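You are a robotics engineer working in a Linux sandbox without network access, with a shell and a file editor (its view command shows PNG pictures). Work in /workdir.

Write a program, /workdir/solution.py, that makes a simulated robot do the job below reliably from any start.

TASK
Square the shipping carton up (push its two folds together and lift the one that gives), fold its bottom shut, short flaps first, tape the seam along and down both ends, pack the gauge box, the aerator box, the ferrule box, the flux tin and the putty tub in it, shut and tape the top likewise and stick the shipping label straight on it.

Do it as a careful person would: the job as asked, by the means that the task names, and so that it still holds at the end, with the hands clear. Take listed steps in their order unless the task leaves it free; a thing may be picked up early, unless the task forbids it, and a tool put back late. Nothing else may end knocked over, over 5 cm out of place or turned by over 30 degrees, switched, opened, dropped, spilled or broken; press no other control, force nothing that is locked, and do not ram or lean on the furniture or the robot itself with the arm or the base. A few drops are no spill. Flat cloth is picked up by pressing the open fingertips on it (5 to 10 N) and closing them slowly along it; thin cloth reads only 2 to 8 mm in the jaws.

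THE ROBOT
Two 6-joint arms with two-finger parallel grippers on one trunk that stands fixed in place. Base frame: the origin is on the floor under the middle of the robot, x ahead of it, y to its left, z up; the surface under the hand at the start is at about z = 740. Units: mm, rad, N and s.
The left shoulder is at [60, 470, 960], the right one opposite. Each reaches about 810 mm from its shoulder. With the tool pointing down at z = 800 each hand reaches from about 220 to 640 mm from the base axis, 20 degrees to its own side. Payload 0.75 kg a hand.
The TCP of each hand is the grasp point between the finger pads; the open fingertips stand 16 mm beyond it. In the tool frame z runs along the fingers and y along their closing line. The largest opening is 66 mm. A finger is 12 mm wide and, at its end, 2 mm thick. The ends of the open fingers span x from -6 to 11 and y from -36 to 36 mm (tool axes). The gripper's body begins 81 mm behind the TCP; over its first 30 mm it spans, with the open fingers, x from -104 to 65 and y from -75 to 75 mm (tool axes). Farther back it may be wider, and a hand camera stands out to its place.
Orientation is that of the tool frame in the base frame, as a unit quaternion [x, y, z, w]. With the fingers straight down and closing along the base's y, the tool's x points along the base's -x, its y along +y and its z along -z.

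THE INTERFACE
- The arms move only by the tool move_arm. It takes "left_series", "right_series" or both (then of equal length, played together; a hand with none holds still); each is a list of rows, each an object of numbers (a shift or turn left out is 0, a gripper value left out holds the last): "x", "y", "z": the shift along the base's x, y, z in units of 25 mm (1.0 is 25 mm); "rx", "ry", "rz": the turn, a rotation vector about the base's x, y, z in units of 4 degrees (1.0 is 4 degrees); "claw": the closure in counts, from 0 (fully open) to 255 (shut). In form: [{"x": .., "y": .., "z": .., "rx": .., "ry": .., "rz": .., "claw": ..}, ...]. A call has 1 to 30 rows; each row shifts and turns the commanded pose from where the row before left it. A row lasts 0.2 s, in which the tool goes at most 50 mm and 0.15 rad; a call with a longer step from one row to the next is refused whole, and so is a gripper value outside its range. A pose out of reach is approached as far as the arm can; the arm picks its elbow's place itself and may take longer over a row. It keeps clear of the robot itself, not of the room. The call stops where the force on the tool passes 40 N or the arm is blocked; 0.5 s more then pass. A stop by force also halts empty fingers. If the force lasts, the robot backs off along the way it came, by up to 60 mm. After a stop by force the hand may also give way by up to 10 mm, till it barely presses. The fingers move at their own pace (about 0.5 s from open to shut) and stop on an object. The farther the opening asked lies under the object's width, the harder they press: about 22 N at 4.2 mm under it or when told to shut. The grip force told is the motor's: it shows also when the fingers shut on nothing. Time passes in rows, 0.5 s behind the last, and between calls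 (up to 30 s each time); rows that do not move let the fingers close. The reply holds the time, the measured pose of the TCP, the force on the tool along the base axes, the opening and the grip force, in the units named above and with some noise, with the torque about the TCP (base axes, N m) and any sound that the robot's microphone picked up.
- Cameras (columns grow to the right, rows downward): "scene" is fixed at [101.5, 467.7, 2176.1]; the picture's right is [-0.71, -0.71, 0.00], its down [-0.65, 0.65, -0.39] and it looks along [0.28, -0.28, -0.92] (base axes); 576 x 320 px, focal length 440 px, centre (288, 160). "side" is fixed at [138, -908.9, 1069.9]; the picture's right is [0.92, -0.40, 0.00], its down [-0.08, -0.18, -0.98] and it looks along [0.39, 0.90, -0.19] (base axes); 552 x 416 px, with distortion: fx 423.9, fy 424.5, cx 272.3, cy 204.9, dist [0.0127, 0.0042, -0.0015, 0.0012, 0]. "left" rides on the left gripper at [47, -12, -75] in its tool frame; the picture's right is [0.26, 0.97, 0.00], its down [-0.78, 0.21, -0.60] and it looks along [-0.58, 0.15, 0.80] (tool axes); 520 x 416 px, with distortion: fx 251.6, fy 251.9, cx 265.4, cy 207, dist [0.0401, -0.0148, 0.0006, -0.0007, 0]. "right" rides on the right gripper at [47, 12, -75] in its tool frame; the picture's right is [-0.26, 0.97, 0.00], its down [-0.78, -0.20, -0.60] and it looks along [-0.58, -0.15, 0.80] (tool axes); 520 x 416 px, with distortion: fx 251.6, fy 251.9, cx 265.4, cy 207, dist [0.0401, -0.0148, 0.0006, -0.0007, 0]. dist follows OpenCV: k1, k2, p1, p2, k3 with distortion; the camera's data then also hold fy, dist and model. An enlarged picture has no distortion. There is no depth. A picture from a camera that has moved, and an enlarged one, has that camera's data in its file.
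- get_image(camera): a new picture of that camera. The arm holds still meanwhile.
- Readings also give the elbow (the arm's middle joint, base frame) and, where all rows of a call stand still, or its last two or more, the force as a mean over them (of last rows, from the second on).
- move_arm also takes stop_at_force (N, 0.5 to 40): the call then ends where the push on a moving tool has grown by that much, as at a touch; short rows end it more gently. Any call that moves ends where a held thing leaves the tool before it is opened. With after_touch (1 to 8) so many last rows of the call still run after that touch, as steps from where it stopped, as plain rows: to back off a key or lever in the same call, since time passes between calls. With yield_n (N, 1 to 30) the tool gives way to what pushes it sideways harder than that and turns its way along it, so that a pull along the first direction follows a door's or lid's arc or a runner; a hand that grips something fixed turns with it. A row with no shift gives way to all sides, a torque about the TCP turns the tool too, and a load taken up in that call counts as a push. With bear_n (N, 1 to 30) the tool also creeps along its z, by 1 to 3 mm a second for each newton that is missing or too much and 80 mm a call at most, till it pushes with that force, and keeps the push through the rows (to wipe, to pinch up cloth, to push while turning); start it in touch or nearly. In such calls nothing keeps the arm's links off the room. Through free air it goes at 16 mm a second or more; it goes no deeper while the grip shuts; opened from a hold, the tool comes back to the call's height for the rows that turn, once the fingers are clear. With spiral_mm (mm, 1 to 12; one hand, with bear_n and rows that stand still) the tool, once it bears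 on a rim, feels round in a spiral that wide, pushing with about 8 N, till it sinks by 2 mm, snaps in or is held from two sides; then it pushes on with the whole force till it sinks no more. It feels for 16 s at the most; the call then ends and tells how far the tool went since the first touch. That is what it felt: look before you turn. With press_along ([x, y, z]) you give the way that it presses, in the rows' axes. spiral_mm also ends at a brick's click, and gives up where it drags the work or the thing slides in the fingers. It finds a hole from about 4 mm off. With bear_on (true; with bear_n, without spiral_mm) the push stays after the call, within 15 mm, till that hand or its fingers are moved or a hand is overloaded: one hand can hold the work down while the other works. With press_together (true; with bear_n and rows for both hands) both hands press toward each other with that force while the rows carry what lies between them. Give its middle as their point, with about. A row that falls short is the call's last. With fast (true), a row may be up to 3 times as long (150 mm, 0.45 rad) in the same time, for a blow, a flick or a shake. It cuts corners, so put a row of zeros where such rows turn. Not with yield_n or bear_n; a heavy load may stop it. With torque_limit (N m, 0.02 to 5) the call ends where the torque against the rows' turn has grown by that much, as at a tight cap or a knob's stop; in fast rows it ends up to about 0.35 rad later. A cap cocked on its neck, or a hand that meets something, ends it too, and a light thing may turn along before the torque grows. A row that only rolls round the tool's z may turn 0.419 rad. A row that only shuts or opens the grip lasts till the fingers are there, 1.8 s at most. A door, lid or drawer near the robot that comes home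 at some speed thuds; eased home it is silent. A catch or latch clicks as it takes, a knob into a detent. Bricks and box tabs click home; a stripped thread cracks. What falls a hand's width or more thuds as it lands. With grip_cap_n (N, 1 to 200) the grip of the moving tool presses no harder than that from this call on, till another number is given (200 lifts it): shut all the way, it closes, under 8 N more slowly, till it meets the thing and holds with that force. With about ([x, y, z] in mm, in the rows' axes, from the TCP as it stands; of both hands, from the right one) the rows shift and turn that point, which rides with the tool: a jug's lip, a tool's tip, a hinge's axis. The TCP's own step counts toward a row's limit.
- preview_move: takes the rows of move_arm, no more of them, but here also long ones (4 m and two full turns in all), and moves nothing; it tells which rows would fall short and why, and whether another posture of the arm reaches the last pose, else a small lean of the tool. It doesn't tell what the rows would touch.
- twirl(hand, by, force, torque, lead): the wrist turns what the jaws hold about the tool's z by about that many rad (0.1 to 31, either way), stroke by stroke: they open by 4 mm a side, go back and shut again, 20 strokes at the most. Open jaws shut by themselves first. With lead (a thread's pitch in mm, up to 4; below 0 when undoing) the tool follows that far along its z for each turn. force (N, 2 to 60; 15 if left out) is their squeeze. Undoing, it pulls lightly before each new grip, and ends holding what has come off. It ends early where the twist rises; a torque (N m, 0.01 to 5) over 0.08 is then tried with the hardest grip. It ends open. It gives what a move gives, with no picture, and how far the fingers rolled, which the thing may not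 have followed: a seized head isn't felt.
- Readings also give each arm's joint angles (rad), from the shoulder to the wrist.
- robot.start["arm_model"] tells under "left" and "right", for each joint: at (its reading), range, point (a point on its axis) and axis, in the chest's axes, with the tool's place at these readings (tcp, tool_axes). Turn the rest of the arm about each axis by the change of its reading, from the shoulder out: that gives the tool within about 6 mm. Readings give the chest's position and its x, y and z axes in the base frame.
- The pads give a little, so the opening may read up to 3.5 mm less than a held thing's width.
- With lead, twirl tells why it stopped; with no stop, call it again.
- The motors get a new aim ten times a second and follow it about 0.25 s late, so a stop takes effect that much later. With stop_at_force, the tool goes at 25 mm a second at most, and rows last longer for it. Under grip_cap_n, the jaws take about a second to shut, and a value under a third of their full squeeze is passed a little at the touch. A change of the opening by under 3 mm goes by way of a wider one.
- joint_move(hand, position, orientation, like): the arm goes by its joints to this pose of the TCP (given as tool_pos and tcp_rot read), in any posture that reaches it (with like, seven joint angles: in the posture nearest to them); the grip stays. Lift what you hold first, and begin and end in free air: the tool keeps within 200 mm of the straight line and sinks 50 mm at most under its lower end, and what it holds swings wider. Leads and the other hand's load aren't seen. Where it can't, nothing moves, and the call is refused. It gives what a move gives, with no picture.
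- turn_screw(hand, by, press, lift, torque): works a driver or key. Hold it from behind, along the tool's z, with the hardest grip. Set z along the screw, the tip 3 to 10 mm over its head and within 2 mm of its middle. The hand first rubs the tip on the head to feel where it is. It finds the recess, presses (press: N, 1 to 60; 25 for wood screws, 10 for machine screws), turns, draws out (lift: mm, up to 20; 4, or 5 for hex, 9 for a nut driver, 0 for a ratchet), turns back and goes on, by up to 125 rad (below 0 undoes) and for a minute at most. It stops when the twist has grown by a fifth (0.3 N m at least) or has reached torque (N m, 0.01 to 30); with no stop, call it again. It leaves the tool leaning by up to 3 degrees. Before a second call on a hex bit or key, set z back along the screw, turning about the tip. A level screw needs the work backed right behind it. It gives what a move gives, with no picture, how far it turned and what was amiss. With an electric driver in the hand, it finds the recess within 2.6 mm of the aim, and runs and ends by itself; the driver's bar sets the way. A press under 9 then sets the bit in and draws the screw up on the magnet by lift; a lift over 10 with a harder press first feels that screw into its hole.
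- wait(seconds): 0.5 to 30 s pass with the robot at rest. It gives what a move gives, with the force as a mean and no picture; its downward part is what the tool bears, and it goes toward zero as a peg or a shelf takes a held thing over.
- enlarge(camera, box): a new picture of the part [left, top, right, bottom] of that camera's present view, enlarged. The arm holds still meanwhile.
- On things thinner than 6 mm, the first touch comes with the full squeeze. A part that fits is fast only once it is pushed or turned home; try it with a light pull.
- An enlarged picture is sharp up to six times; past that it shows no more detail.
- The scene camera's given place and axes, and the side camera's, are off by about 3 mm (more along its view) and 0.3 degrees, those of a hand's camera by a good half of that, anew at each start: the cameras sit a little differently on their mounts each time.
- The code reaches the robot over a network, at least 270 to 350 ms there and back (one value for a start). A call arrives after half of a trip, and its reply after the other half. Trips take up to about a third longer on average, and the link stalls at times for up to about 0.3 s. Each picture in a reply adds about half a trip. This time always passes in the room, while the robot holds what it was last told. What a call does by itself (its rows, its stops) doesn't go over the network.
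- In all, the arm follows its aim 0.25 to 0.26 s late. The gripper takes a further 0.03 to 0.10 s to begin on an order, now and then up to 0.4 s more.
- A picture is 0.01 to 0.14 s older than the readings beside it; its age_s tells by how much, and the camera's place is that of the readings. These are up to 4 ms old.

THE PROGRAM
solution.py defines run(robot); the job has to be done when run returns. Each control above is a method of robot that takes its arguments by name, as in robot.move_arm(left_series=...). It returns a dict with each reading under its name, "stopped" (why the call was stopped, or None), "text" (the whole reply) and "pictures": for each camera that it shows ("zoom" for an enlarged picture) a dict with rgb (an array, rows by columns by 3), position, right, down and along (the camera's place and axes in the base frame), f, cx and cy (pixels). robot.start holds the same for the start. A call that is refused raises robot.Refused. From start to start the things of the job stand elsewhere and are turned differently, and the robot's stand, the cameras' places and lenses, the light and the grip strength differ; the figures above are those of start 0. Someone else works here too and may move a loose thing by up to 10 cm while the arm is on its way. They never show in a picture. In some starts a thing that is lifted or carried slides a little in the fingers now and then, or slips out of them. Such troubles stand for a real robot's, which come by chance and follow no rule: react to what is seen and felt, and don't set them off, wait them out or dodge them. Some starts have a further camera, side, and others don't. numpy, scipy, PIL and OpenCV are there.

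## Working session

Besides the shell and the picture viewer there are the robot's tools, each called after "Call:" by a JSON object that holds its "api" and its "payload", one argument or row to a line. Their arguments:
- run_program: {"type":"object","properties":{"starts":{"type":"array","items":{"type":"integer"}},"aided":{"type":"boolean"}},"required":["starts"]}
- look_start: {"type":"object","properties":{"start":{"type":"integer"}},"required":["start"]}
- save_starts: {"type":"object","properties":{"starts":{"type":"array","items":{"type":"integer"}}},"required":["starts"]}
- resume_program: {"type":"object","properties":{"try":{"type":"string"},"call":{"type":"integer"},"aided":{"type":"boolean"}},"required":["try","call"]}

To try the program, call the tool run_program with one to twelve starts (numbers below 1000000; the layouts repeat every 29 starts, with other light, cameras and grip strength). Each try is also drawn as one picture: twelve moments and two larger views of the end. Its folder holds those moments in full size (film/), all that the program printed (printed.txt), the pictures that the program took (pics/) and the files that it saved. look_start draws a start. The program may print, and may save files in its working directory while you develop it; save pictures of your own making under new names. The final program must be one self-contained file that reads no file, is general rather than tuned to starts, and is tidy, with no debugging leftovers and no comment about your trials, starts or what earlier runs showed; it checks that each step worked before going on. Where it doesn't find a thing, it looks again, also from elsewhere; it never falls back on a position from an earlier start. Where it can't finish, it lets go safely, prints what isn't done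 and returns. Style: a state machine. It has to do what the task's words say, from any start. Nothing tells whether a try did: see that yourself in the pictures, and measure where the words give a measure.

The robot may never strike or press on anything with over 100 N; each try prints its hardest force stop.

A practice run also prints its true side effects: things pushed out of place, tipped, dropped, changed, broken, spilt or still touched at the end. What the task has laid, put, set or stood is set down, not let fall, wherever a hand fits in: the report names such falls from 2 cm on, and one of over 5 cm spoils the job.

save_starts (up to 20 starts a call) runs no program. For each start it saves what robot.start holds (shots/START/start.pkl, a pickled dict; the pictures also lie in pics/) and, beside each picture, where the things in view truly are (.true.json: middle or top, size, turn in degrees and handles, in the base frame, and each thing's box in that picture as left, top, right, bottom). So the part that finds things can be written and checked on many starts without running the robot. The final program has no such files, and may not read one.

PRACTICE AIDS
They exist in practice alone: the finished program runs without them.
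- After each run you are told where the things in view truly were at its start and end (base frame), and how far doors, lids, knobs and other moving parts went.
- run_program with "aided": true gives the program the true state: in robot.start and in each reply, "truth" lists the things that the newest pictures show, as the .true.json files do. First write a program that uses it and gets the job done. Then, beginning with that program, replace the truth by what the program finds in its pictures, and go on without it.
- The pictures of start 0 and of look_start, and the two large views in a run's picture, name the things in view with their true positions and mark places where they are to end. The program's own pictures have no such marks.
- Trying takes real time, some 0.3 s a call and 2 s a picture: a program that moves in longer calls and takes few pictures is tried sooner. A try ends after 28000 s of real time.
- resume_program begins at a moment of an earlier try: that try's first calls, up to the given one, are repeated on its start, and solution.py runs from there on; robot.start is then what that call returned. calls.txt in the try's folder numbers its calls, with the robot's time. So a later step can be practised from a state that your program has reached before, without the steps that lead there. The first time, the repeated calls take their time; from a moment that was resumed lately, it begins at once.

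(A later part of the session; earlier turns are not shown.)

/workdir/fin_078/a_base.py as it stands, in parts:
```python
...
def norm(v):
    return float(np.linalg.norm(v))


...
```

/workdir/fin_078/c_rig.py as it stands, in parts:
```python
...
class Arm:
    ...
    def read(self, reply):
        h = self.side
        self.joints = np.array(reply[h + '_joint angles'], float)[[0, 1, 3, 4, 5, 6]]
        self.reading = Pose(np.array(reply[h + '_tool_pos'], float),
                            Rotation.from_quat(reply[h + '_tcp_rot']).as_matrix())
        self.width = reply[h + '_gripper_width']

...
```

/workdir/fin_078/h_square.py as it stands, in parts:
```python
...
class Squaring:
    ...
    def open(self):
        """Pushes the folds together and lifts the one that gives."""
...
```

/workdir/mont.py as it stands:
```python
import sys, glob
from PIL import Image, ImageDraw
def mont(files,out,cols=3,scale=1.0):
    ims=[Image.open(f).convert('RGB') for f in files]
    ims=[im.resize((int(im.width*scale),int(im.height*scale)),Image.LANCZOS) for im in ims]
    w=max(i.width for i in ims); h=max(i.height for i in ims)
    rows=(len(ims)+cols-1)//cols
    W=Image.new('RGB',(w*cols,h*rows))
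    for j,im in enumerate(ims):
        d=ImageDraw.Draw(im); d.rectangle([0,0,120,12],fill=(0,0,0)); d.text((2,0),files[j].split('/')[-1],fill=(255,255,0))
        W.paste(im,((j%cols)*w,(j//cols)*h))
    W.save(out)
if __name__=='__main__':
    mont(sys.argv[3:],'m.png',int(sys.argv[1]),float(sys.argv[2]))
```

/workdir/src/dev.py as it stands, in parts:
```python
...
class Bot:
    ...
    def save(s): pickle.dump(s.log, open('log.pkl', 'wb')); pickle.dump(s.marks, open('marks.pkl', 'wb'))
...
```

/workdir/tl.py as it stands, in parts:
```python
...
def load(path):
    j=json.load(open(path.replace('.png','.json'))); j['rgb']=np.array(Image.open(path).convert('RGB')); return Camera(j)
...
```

View /workdir/m0.png

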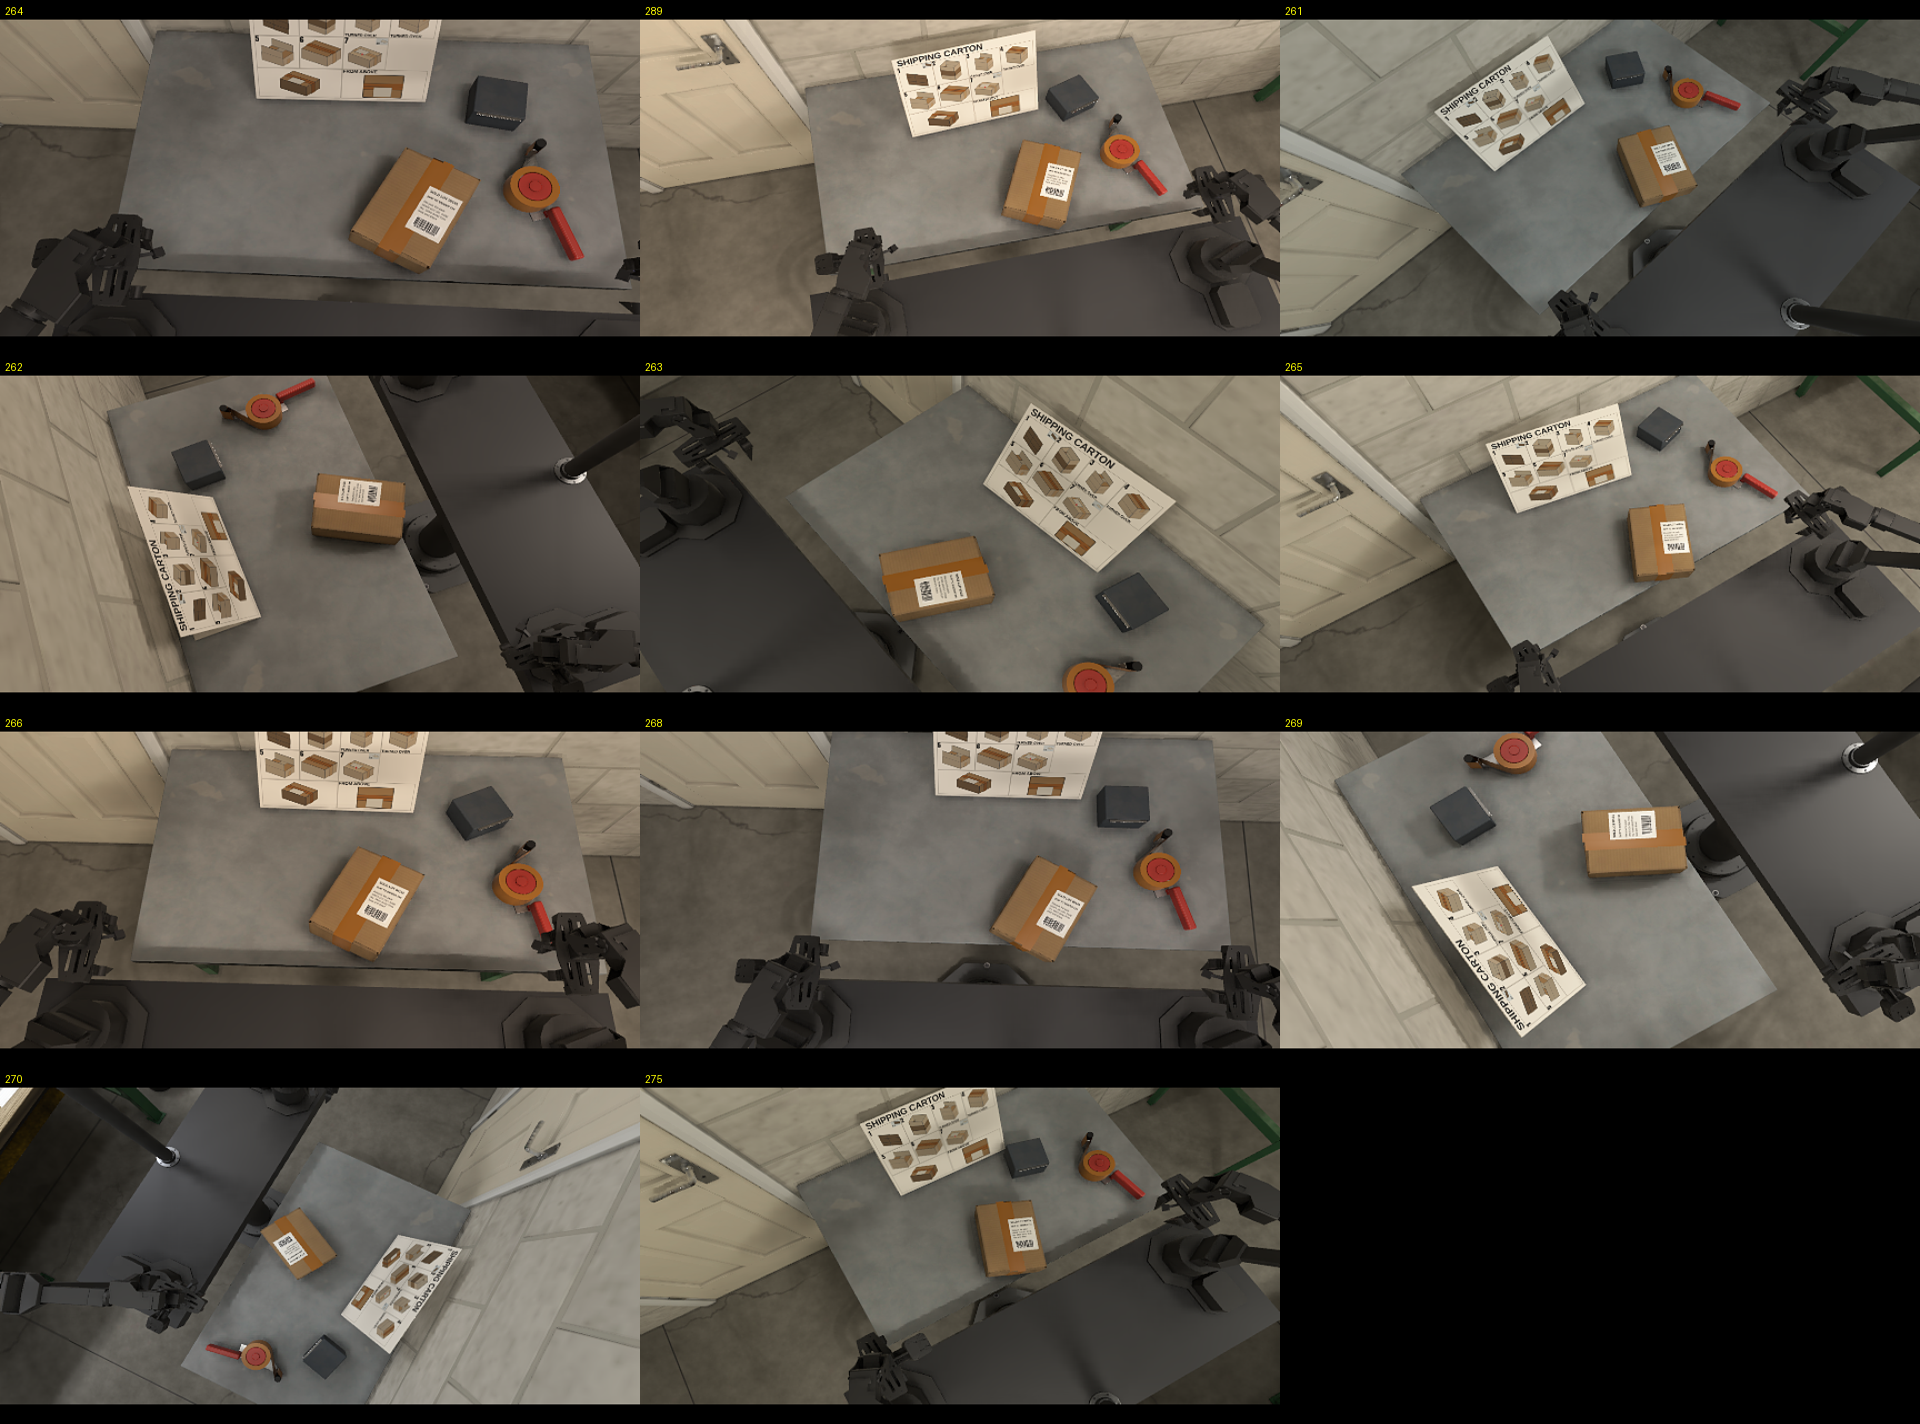

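```bash
cd /workdir && cat runs/078_start264/pics/663_zoom.json; echo; grep -n "def peer" -A22 fin/f_eye.py; cat fin/y_job.py fin/z_run.py
```

```text
{"position": [162.7, 23.8, 994.7], "right": [-0.2859, 0.8678, -0.4065], "down": [0.6458, 0.4879, 0.5873], "along": [0.708, -0.0946, -0.6998], "f": 257.8, "cx": 264.8, "cy": 207.8, "age_s": 0.026}
166:    def peer(self, h, target, facing):
167-        """A picture of a point of a wall from a hand's camera, or None if the arm has no view of it."""
168-        rig = self.rig
169-        views = self.views(h, target, 230, (40, 52), bearing(-facing) + vec(0, 25, -25))
170-        if not views:
171-            return None
172-        rig.travel(h, min(views, key=lambda q: np.abs(q - rig.arm[h].q).sum()), OPEN)
173-        rig.wait(0.5)
174-        return self.look(h, target[None], 100)
175-
176-    def rest(self, *hands, where=RESTS[0]):
177-        """Takes hands out of the scene camera's view of the table."""
178-        for h in hands:
179-            p = where * vec(1, SIGN[h], 1)
180-            if norm(self.rig.arm[h].goal.p - p) > 20:
181-                self.rig.enter(h, *([Pose(p, aim(-Z, x=side * Y))] for side in (1, -1)))
182-
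183-    def views(self, h, target, away=330, tilts=(12, 28, 42), azimuths=range(0, 360, 45)):
184-        """Postures in which a hand's camera sees a point from above it."""
185-        found, boxes, other = [], self.rig.obstacles(), self.rig.arm[OTHER[h]].balls()
186-        for tilt, azimuth, roll in itertools.product(tilts, azimuths, range(0, 360, 60)):
187-            way = heading(azimuth) * sin(tilt) - Z * cos(tilt)
188-            pose = touch(target - away * way, aim(way, x=heading(roll)) @ rot(Y, 22), CAMERA)


# ---------------------------------------------------------------- the job

class Job:
    """Each state looks at how things stand, does its part and names the next state."""

    STEPS = ('squaring the carton up', 'folding its bottom', 'taping its bottom', 'packing the five items',
             'folding its top', 'taping its top', 'sticking the label on')
    VISITS = {'clear': 10, 'slide': 9, 'square': 10, 'pack': 20, 'fold': 9, 'carry': 8, 'take_gun': 10, 'tape': 8, 'stow_gun': 10, 'inspect': 8}

    def __init__(self, robot):
        self.rig = rig = Rig(robot)
        self.eye = eye = Eye(rig)
        self.carton = eye.things['carton']
        self.packing, self.squaring, self.folding = Packing(rig, eye), Squaring(rig, eye), Folding(rig, eye)
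        self.carrying, self.taping, self.labelling = Carrying(rig, eye), Taping(rig, eye), Labelling(rig, eye)
        self.rim, self.calibrated = RIM_ON_FLAPS, set()
        self.done, self.strokes = set(), 0

    def locate(self, over=0.0):
        """The middle of the standing carton's rim, seen with the free hands out of the way."""
        self.eye.rest(*(h for h in SIDES if not self.rig.arm[h].held))
        self.eye.find('carton')
        return self.carton.frame(self.rim + over)

    def make_way(self, mark):
        self.locate()
        return self.carrying.make_way(mark, self.rim)

    def tick(self, bottom, top=None):
        self.done.add(self.STEPS[bottom if top is None or self.rim == RIM_ON_FLAPS else top])

    def survey(self):
        rig, eye = self.rig, self.eye
        rig.room['unseen'] = [upright((600, 0, TABLE), 0, (700, 1300, 200))]
        eye.rest(*SIDES)
        del rig.room['unseen']
        for names, middle, reach in ((('carton', 'signboard', 'gun', 'label'), (500, 0), 700), (ITEMS, (480, 200), 330)):
            picture = eye.look(SCENE, np.array([[*middle, TABLE]]), reach)
            for name in names:
                eye.spot(name, picture, 330)
        for name, thing in eye.things.items():
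            if thing.found:
                eye.glance(name, SCENE, 30)
        return 'calibrate'

    def calibrate(self):
        for h in SIDES:
            if h not in self.calibrated:
                self.eye.calibrate(h)
                self.calibrated.add(h)
        for name, thing in self.eye.things.items():
            if not thing.found:
                self.eye.find(name)
        return 'clear'

    def clear(self):
        self.eye.find('carton')
        self.packing.clear(*self.squaring.lanes())
        return 'slide'

    def slide(self):
        self.eye.rest(*SIDES)
        at, site = self.eye.find('carton'), self.squaring.site()
        if site.apart(at) < 5:
            return 'square'
        self.squaring.slide(site)
        return 'slide'

    def square(self):
        at = self.eye.find('carton')
        if self.carton.x[3] < 50 and not self.squaring.suits(at, -4):
            return 'clear'
        if self.squaring.flat():
            self.squaring.open()
        elif self.carton.x[3] < 80:
            self.squaring.bend()
        else:
            return 'stand'
        return 'square'

    def stand(self):
        if self.carton.shape is lying_carton:
            self.eye.find('carton')
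            if self.carrying.make_way(self.squaring.mark, TABLE + SHORT):
                return 'stand'
            self.squaring.stand()
        return 'place'

    def place(self):
        try:
            at = self.locate()
        except Trouble:
            self.squaring.expect(STANDING_PLACE, 88)
            return 'square'
        if at.apart(FOLDING_PLACE) < 25:
            self.tick(0)
            return 'fold'
        self.squaring.place()
        return 'place'

    def fold(self):
        top = self.locate()
        if top.apart(FOLDING_PLACE) > 45:
            return 'place' if self.rim == RIM_ON_FLAPS and not self.folding.begun else 'carry'
        if not self.folding.covered and (self.folding.begun or self.carton.x[6:].max() > 3):
            self.folding.splay(top, 30 + 1.5 * min(max(*self.carton.x[6:], 0), 25))
            top = self.locate()
        if self.folding.covered:
            self.folding.both_longs(top)
        elif self.rim == RIM_ON_FLAPS:
            self.folding.bottom(top, self.locate)
        else:
            self.folding.top(top)
        self.tick(1, 4)
        self.strokes = 0
        return 'take_gun'

    def take_gun(self):
        if not self.taping.has_gun():
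            if self.make_way(self.taping.mark):
                return 'take_gun'
            self.taping.take()
        return 'tape'

    def tape(self):
        if not self.taping.has_gun():
            return 'take_gun'
        top = self.locate(BOARD / 2)
        self.taping.measure()
        self.taping.hold(top)
        self.strokes += 1
        self.taping.stroke(top, 5 * ((self.strokes - 1) % 3))
        return 'stow_gun'

    def stow_gun(self):
        if not self.taping.has_gun():
            self.taping.take()
        self.taping.put_back()
        return 'inspect'

    def inspect(self):
        self.folding.expect(0, 90, 90, 90, 90)
        share, ends = self.taping.inspect(self.locate(BOARD / 2))
        if share > 0.85 and min(ends, default=40) >= 30:
            self.tick(2, 5)
        elif self.strokes < 4:
            return 'take_gun'
        return 'turn' if self.rim == RIM_ON_FLAPS else 'take_label'

    def turn(self):
        if self.rim == RIM_ON_FLAPS:
            if self.make_way(lambda top: self.carrying.turning()[0]):
                return 'turn'
            self.carrying.turn_over()
            self.rim = RIM_ON_BOTTOM
        return 'splay'

    def splay(self):
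        top = self.locate()
        if top.apart(PACKING_PLACE) > 45:
            self.carrying.carry(PACKING_PLACE, self.rim - 40)
        elif self.carton.x[6:].max() > -40:
            self.folding.splay(top, 98)
        else:
            return 'pack'
        return 'splay'

    def pack(self):
        if len(self.packing.packed) == len(ITEMS):
            self.tick(3)
            return 'carry'
        self.packing.pack(self.packing.next_item())
        return 'pack'

    def carry(self):
        if self.locate().apart(FOLDING_PLACE) < 30:
            return 'fold'
        self.carrying.carry(FOLDING_PLACE, self.rim - 40)
        return 'carry'

    def take_label(self):
        if not self.rig.arm[RIGHT].held:
            self.eye.find('label')
            if self.make_way(self.labelling.mark):
                return 'take_label'
            self.labelling.take(self.carton.frame(self.rim + BOARD / 2))
        return 'lay_label'

    def lay_label(self):
        if self.rig.arm[RIGHT].held:
            self.labelling.lay(self.locate(BOARD / 2))
        return 'rub_label'

    def rub_label(self):
        self.labelling.rub(self.carton.frame(self.rim + BOARD / 2))
        askew = self.labelling.askew(self.locate(BOARD / 2))
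        if askew is not None and abs(askew) < 8:
            self.tick(6)
        return None

    def attempt(self, action):
        """What an action gives; or its trouble, where it fails, is refused or gets a picture that yields nothing."""
        try:
            return action()
        except (Trouble, self.rig.robot.Refused, ArithmeticError, LookupError, ValueError, cv2.error) as trouble:
            return Trouble(trouble)

    def recover(self):
        """Writes off what has left the fingers and draws the hands back."""
        self.taping.has_gun()
        for h in SIDES:
            self.packing.has(h)
        self.rig.back_off()

    def withdraw(self):
        """Sets down whatever the hands still hold and takes them clear."""
        self.attempt(self.packing.empty_hands)
        if self.taping.has_gun():
            self.attempt(self.taping.put_back)
        elif self.rig.arm[RIGHT].held and RIGHT not in self.packing.holding:
            self.attempt(self.labelling.put_back)
        self.attempt(lambda: self.eye.rest(*SIDES))

    def run(self, state='survey'):
        visits = Counter()
        while state and visits[state] < self.VISITS.get(state, 6):
            visits[state] += 1
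            outcome = self.attempt(getattr(self, state))
            if isinstance(outcome, Trouble):
                print(f'{state}: {outcome}')
                self.attempt(self.recover)
            else:
                state = outcome
        self.withdraw()
        for step in self.STEPS:
            if step not in self.done:
                print('Not done:', step)


def run(robot):
    Job(robot).run()
```

```bash
cd /workdir && cat > t87.py <<'E'
import sys,json,glob,numpy as np
from PIL import Image, ImageDraw
run=sys.argv[1]; S=list(map(int,sys.argv[2:]))
rows=[]
for s in S:
    row=[]
    fs=sorted(glob.glob(f'runs/{run}_start{s}/pics/*_zoom.json'))
    for f in fs:
        d=json.load(open(f)); p=np.array(d['position']); a=np.array(d['along'])
        n=int(f.split('/')[-1].split('_')[0])
        if p[2]>1300 or n<280: continue
        t=p+230*a
        # a look at a wall 30 mm under the rim
        if (abs(t[2]-893)<22 or abs(t[2]-810)<22) and -0.86<a[2]<-0.5:
            row.append((n,f,t))
    print(s,[(n,t.round().tolist()) for n,f,t in row])
    rows.append((s,row))
W=max(len(r) for s,r in rows)
M=Image.new('RGB',(W*240,len(rows)*192))
for j,(s,row) in enumerate(rows):
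    for i,(n,f,t) in enumerate(row):
        im=Image.open(f.replace('.json','.png')).convert('RGB'); im.thumbnail((240,192))
        ImageDraw.Draw(im).text((3,3),f'{s}:{n}',fill=(0,255,255)); M.paste(im,(i*240,j*192))
M.save('m1.png'); print(M.size)
E
python3 t87.py 078 264 289 261 262 263 265 266 268 269 270 275
```

```text
264 [(383, [301.0, 21.0, 904.0]), (678, [627.0, -380.0, 822.0])]
289 [(418, [295.0, 43.0, 895.0]), (422, [436.0, -141.0, 902.0]), (687, [312.0, 4.0, 829.0]), (691, [453.0, -191.0, 817.0]), (702, [649.0, -372.0, 801.0])]
261 [(382, [284.0, 52.0, 906.0]), (387, [409.0, -181.0, 892.0]), (663, [464.0, -189.0, 817.0])]
262 [(680, [475.0, -177.0, 830.0])]
263 [(334, [447.0, -562.0, 886.0]), (642, [451.0, -561.0, 892.0])]
265 []
266 [(444, [321.0, 73.0, 883.0]), (448, [465.0, -158.0, 884.0]), (719, [455.0, -190.0, 808.0])]
268 [(395, [453.0, -185.0, 890.0]), (681, [465.0, -193.0, 815.0])]
269 [(449, [303.0, 16.0, 909.0]), (722, [455.0, -185.0, 822.0])]
270 [(521, [458.0, -135.0, 912.0]), (794, [472.0, -181.0, 819.0])]
275 [(446, [302.0, 86.0, 884.0]), (451, [468.0, -141.0, 894.0]), (721, [467.0, -183.0, 812.0]), (749, [538.0, -324.0, 819.0])]
(1200, 2112)
```

View /workdir/m1.png

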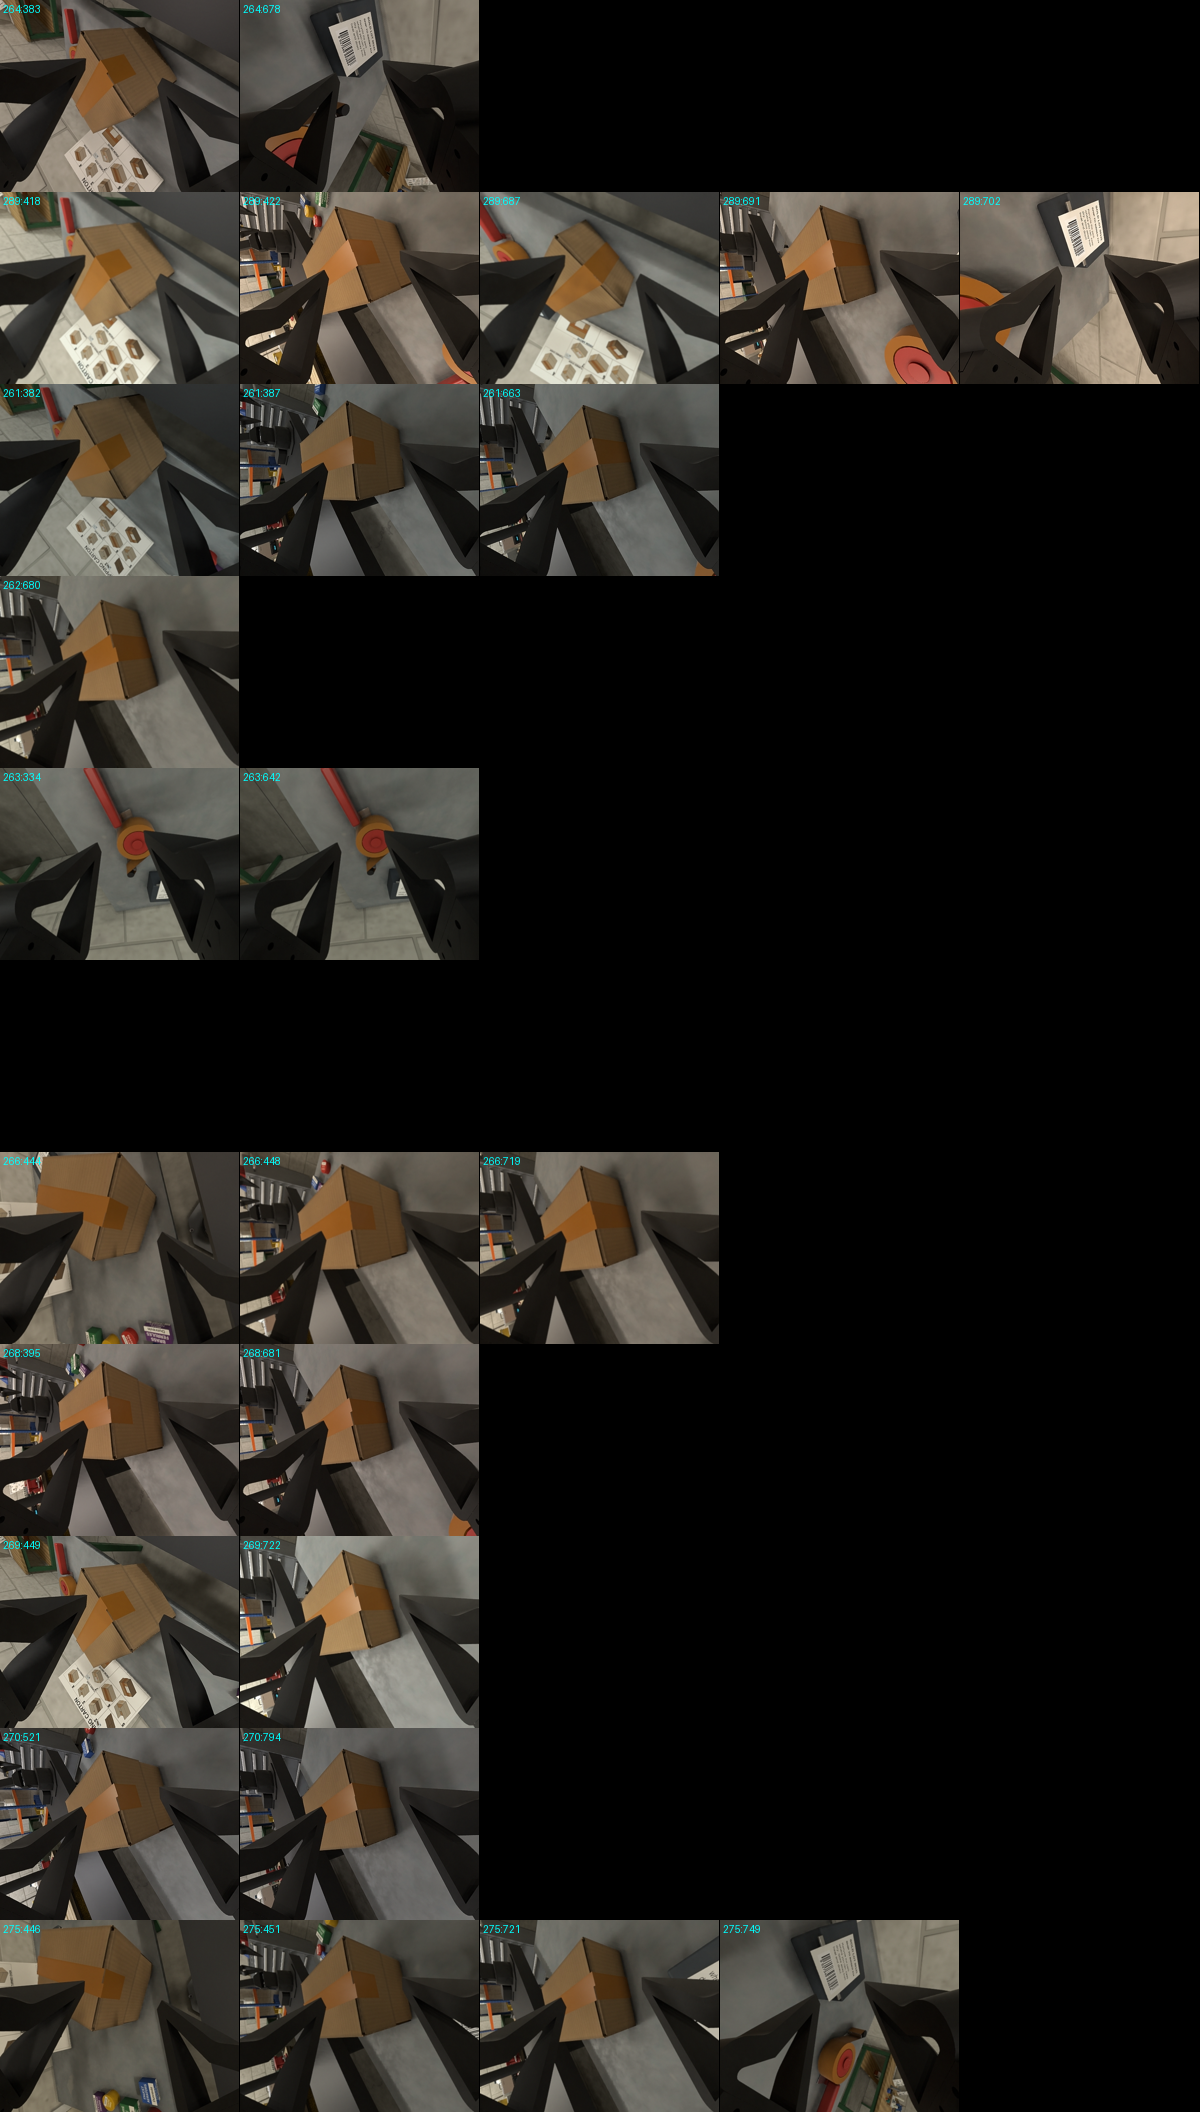

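```bash
cd /workdir && python3 - <<'E'
s=open('t87.py').read()
s=s.replace("if (abs(t[2]-893)<22 or abs(t[2]-810)<22) and -0.86<a[2]<-0.5:","if d['f']<300 and min(np.linalg.norm(t-np.array(c)) for c in ((305,40,893),(450,-165,893),(315,20,815),(460,-185,815)))<75 and -0.93<a[2]<-0.4:")
s=s.replace("M=Image.new('RGB',(W*240,len(rows)*192))","M=Image.new('RGB',(2*W*240,(len(rows)+1)//2*192))").replace("(i*240,j*192)","((i+j%2*W)*240,j//2*192)")
open('t87.py','w').write(s)
E
python3 t87.py 078 264 289 261 262 263 265 266 268 269 270 275
```

```text
264 [(383, [301.0, 21.0, 904.0]), (388, [438.0, -152.0, 921.0]), (663, [326.0, 2.0, 834.0]), (668, [460.0, -188.0, 836.0])]
289 [(418, [295.0, 43.0, 895.0]), (422, [436.0, -141.0, 902.0]), (687, [312.0, 4.0, 829.0]), (691, [453.0, -191.0, 817.0])]
261 [(382, [284.0, 52.0, 906.0]), (387, [409.0, -181.0, 892.0]), (658, [321.0, 7.0, 833.0]), (663, [464.0, -189.0, 817.0])]
262 [(388, [296.0, 7.0, 932.0]), (392, [462.0, -139.0, 919.0]), (676, [326.0, -11.0, 844.0]), (680, [475.0, -177.0, 830.0])]
263 [(407, [291.0, 17.0, 929.0]), (411, [438.0, -156.0, 916.0]), (716, [321.0, -9.0, 841.0]), (720, [457.0, -184.0, 836.0])]
265 [(419, [297.0, 29.0, 927.0]), (423, [451.0, -135.0, 930.0]), (692, [328.0, 2.0, 837.0]), (696, [466.0, -178.0, 839.0])]
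266 [(444, [321.0, 73.0, 883.0]), (448, [465.0, -158.0, 884.0]), (715, [333.0, 2.0, 836.0]), (719, [455.0, -190.0, 808.0])]
268 [(391, [303.0, 62.0, 880.0]), (395, [453.0, -185.0, 890.0]), (677, [317.0, -4.0, 833.0]), (681, [465.0, -193.0, 815.0])]
269 [(449, [303.0, 16.0, 909.0]), (454, [445.0, -157.0, 917.0]), (718, [332.0, -3.0, 851.0]), (722, [455.0, -185.0, 822.0])]
270 [(516, [296.0, 16.0, 942.0]), (521, [458.0, -135.0, 912.0]), (790, [335.0, -10.0, 856.0]), (794, [472.0, -181.0, 819.0])]
275 [(446, [302.0, 86.0, 884.0]), (451, [468.0, -141.0, 894.0]), (717, [324.0, 9.0, 838.0]), (721, [467.0, -183.0, 812.0])]
(1920, 1152)
```

View /workdir/m1.png

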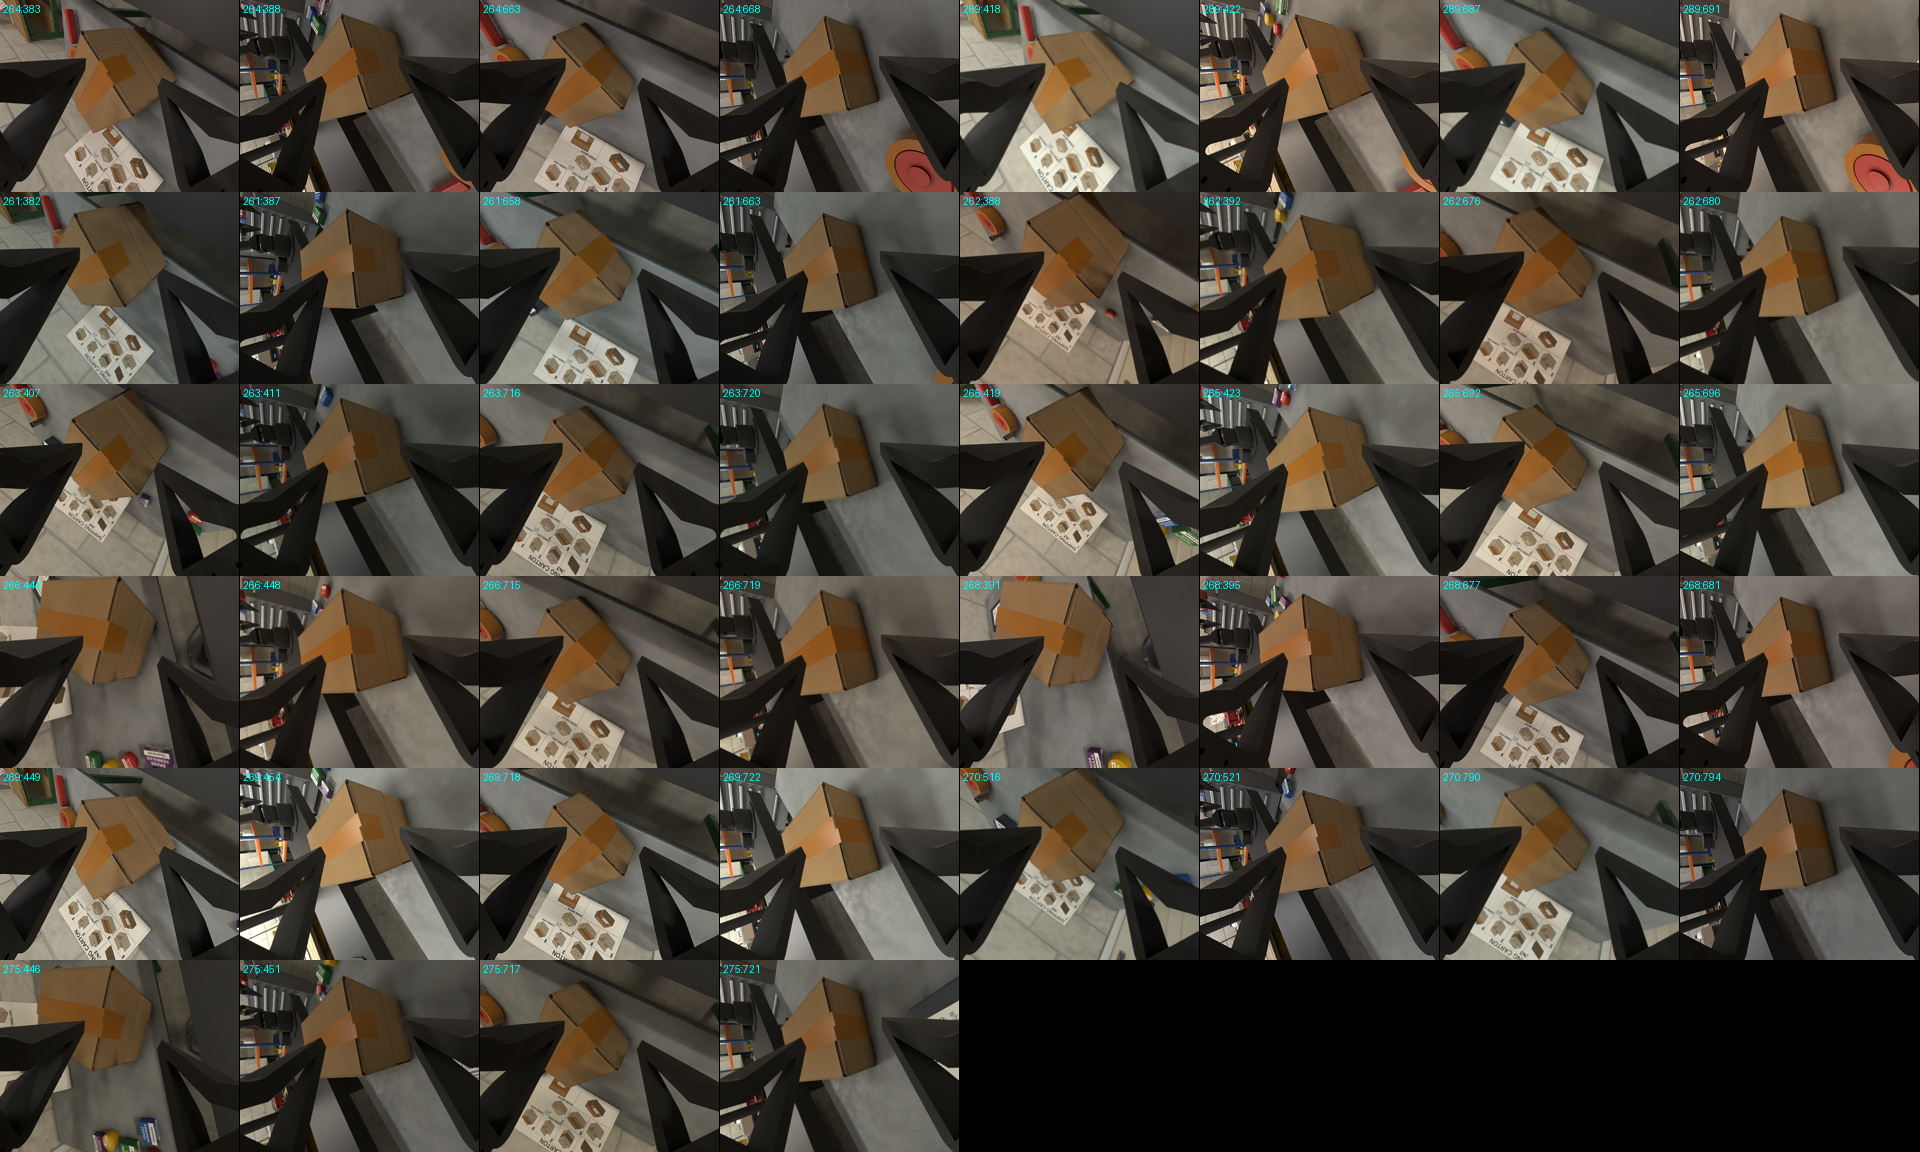

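```bash
cd /workdir && ls runs/078_start283/pics | grep png | awk -F_ '$1>305 && $1<375' | tr '\n' ' '; echo; for f in $(ls runs/078_start283/pics/*.json | awk -F'[/_]' '$5>320 && $5<350'); do echo $f $(cut -c1-60 $f); done; python3 mont.py 4 0.8 $(ls runs/078_start283/pics/*.png | awk -F'[/_]' '$5>325 && $5<362'); grep -h "left the tool" runs/07*/printed.txt runs/06*/printed.txt | cut -c1-140 | sort | uniq -c | sort -rn | head -40
```

```text
307_zoom.png 309_zoom.png 321_zoom.png 327_zoom.png 337_zoom.png 338_zoom.png 339_zoom.png 342_zoom.png 345_zoom.png 351_zoom.png 361_zoom.png 362_zoom.png 363_zoom.png 366_zoom.png 369_zoom.png 373_zoom.png 
runs/078_start283/pics/321_zoom.json {"position": [272.8, -134.8, 1843.1], "right": [0.7327, -0.6
runs/078_start283/pics/327_zoom.json {"position": [272.8, -134.8, 1843.1], "right": [0.7327, -0.6
runs/078_start283/pics/337_zoom.json {"position": [272.8, -134.8, 1843.1], "right": [0.7327, -0.6
runs/078_start283/pics/338_zoom.json {"position": [272.8, -134.8, 1843.1], "right": [0.7327, -0.6
runs/078_start283/pics/339_zoom.json {"position": [272.8, -134.8, 1843.1], "right": [0.7327, -0.6
runs/078_start283/pics/342_zoom.json {"position": [272.8, -134.8, 1843.1], "right": [0.7327, -0.6
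runs/078_start283/pics/345_zoom.json {"position": [280.1, -383.5, 1057.9], "right": [-0.603, 0.70
      6 clear: a move was cut short: stopped in row 5 (left hand): the held thing left the tool; the commanded pose is now the 
      3 take_gun: a move was cut short: stopped in row 9 (right hand): the held thing left the tool; the commanded pose is now the
      3 pack: a move was cut short: stopped in row 5 (left hand): the held thing left the tool; the commanded pose is now the 
      2 take_gun: a move was cut short: stopped in row 8 (right hand): the held thing left the tool; the commanded pose is now the
      2 stow_gun: a move was cut short: stopped in row 11 (right hand): the held thing left the tool; the commanded pose is now th
      2 stow_gun: a move was cut short: stopped in row 1 (right hand): the held thing left the tool; the commanded pose is now the
      1 take_gun: a move was cut short: stopped in row 17 (right hand): the held thing left the tool; the commanded pose is now th
      1 take_gun: a move was cut short: stopped in row 13 (right hand): the held thing left the tool; the commanded pose is now th
      1 take_gun: a move was cut short: stopped in row 11 (right hand): the held thing left the tool; the commanded pose is now th
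      1 take_gun: a move was cut short: stopped in row 10 (right hand): the held thing left the tool; the commanded pose is now th
      1 clear: a move was cut short: stopped in row 5 (right hand): the held thing left the tool; the commanded pose is now the
```

View /workdir/m.png

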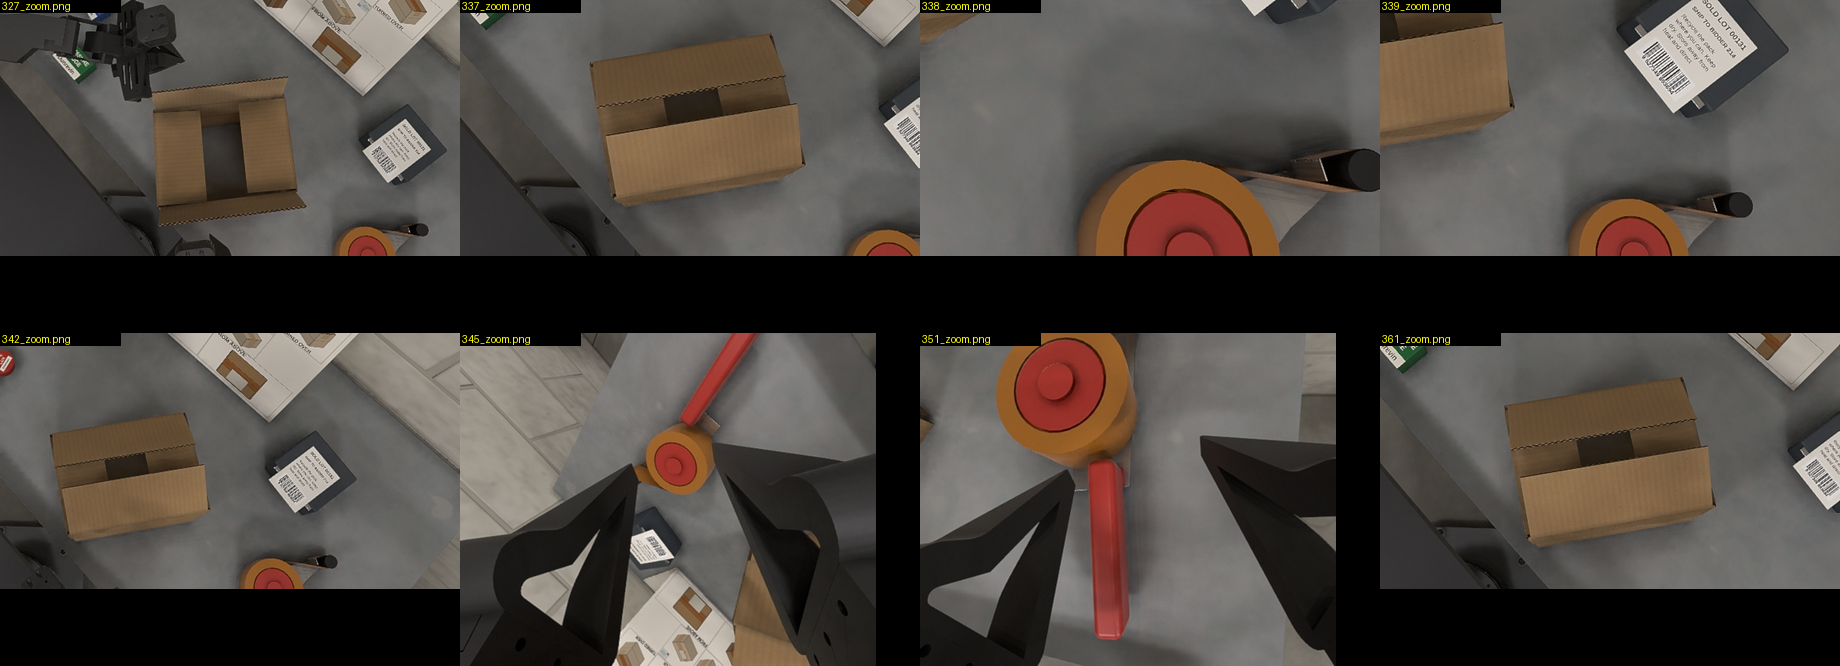

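```bash
cd /workdir && cmp solution.py sol_078.py
```

```text
(no output)
```

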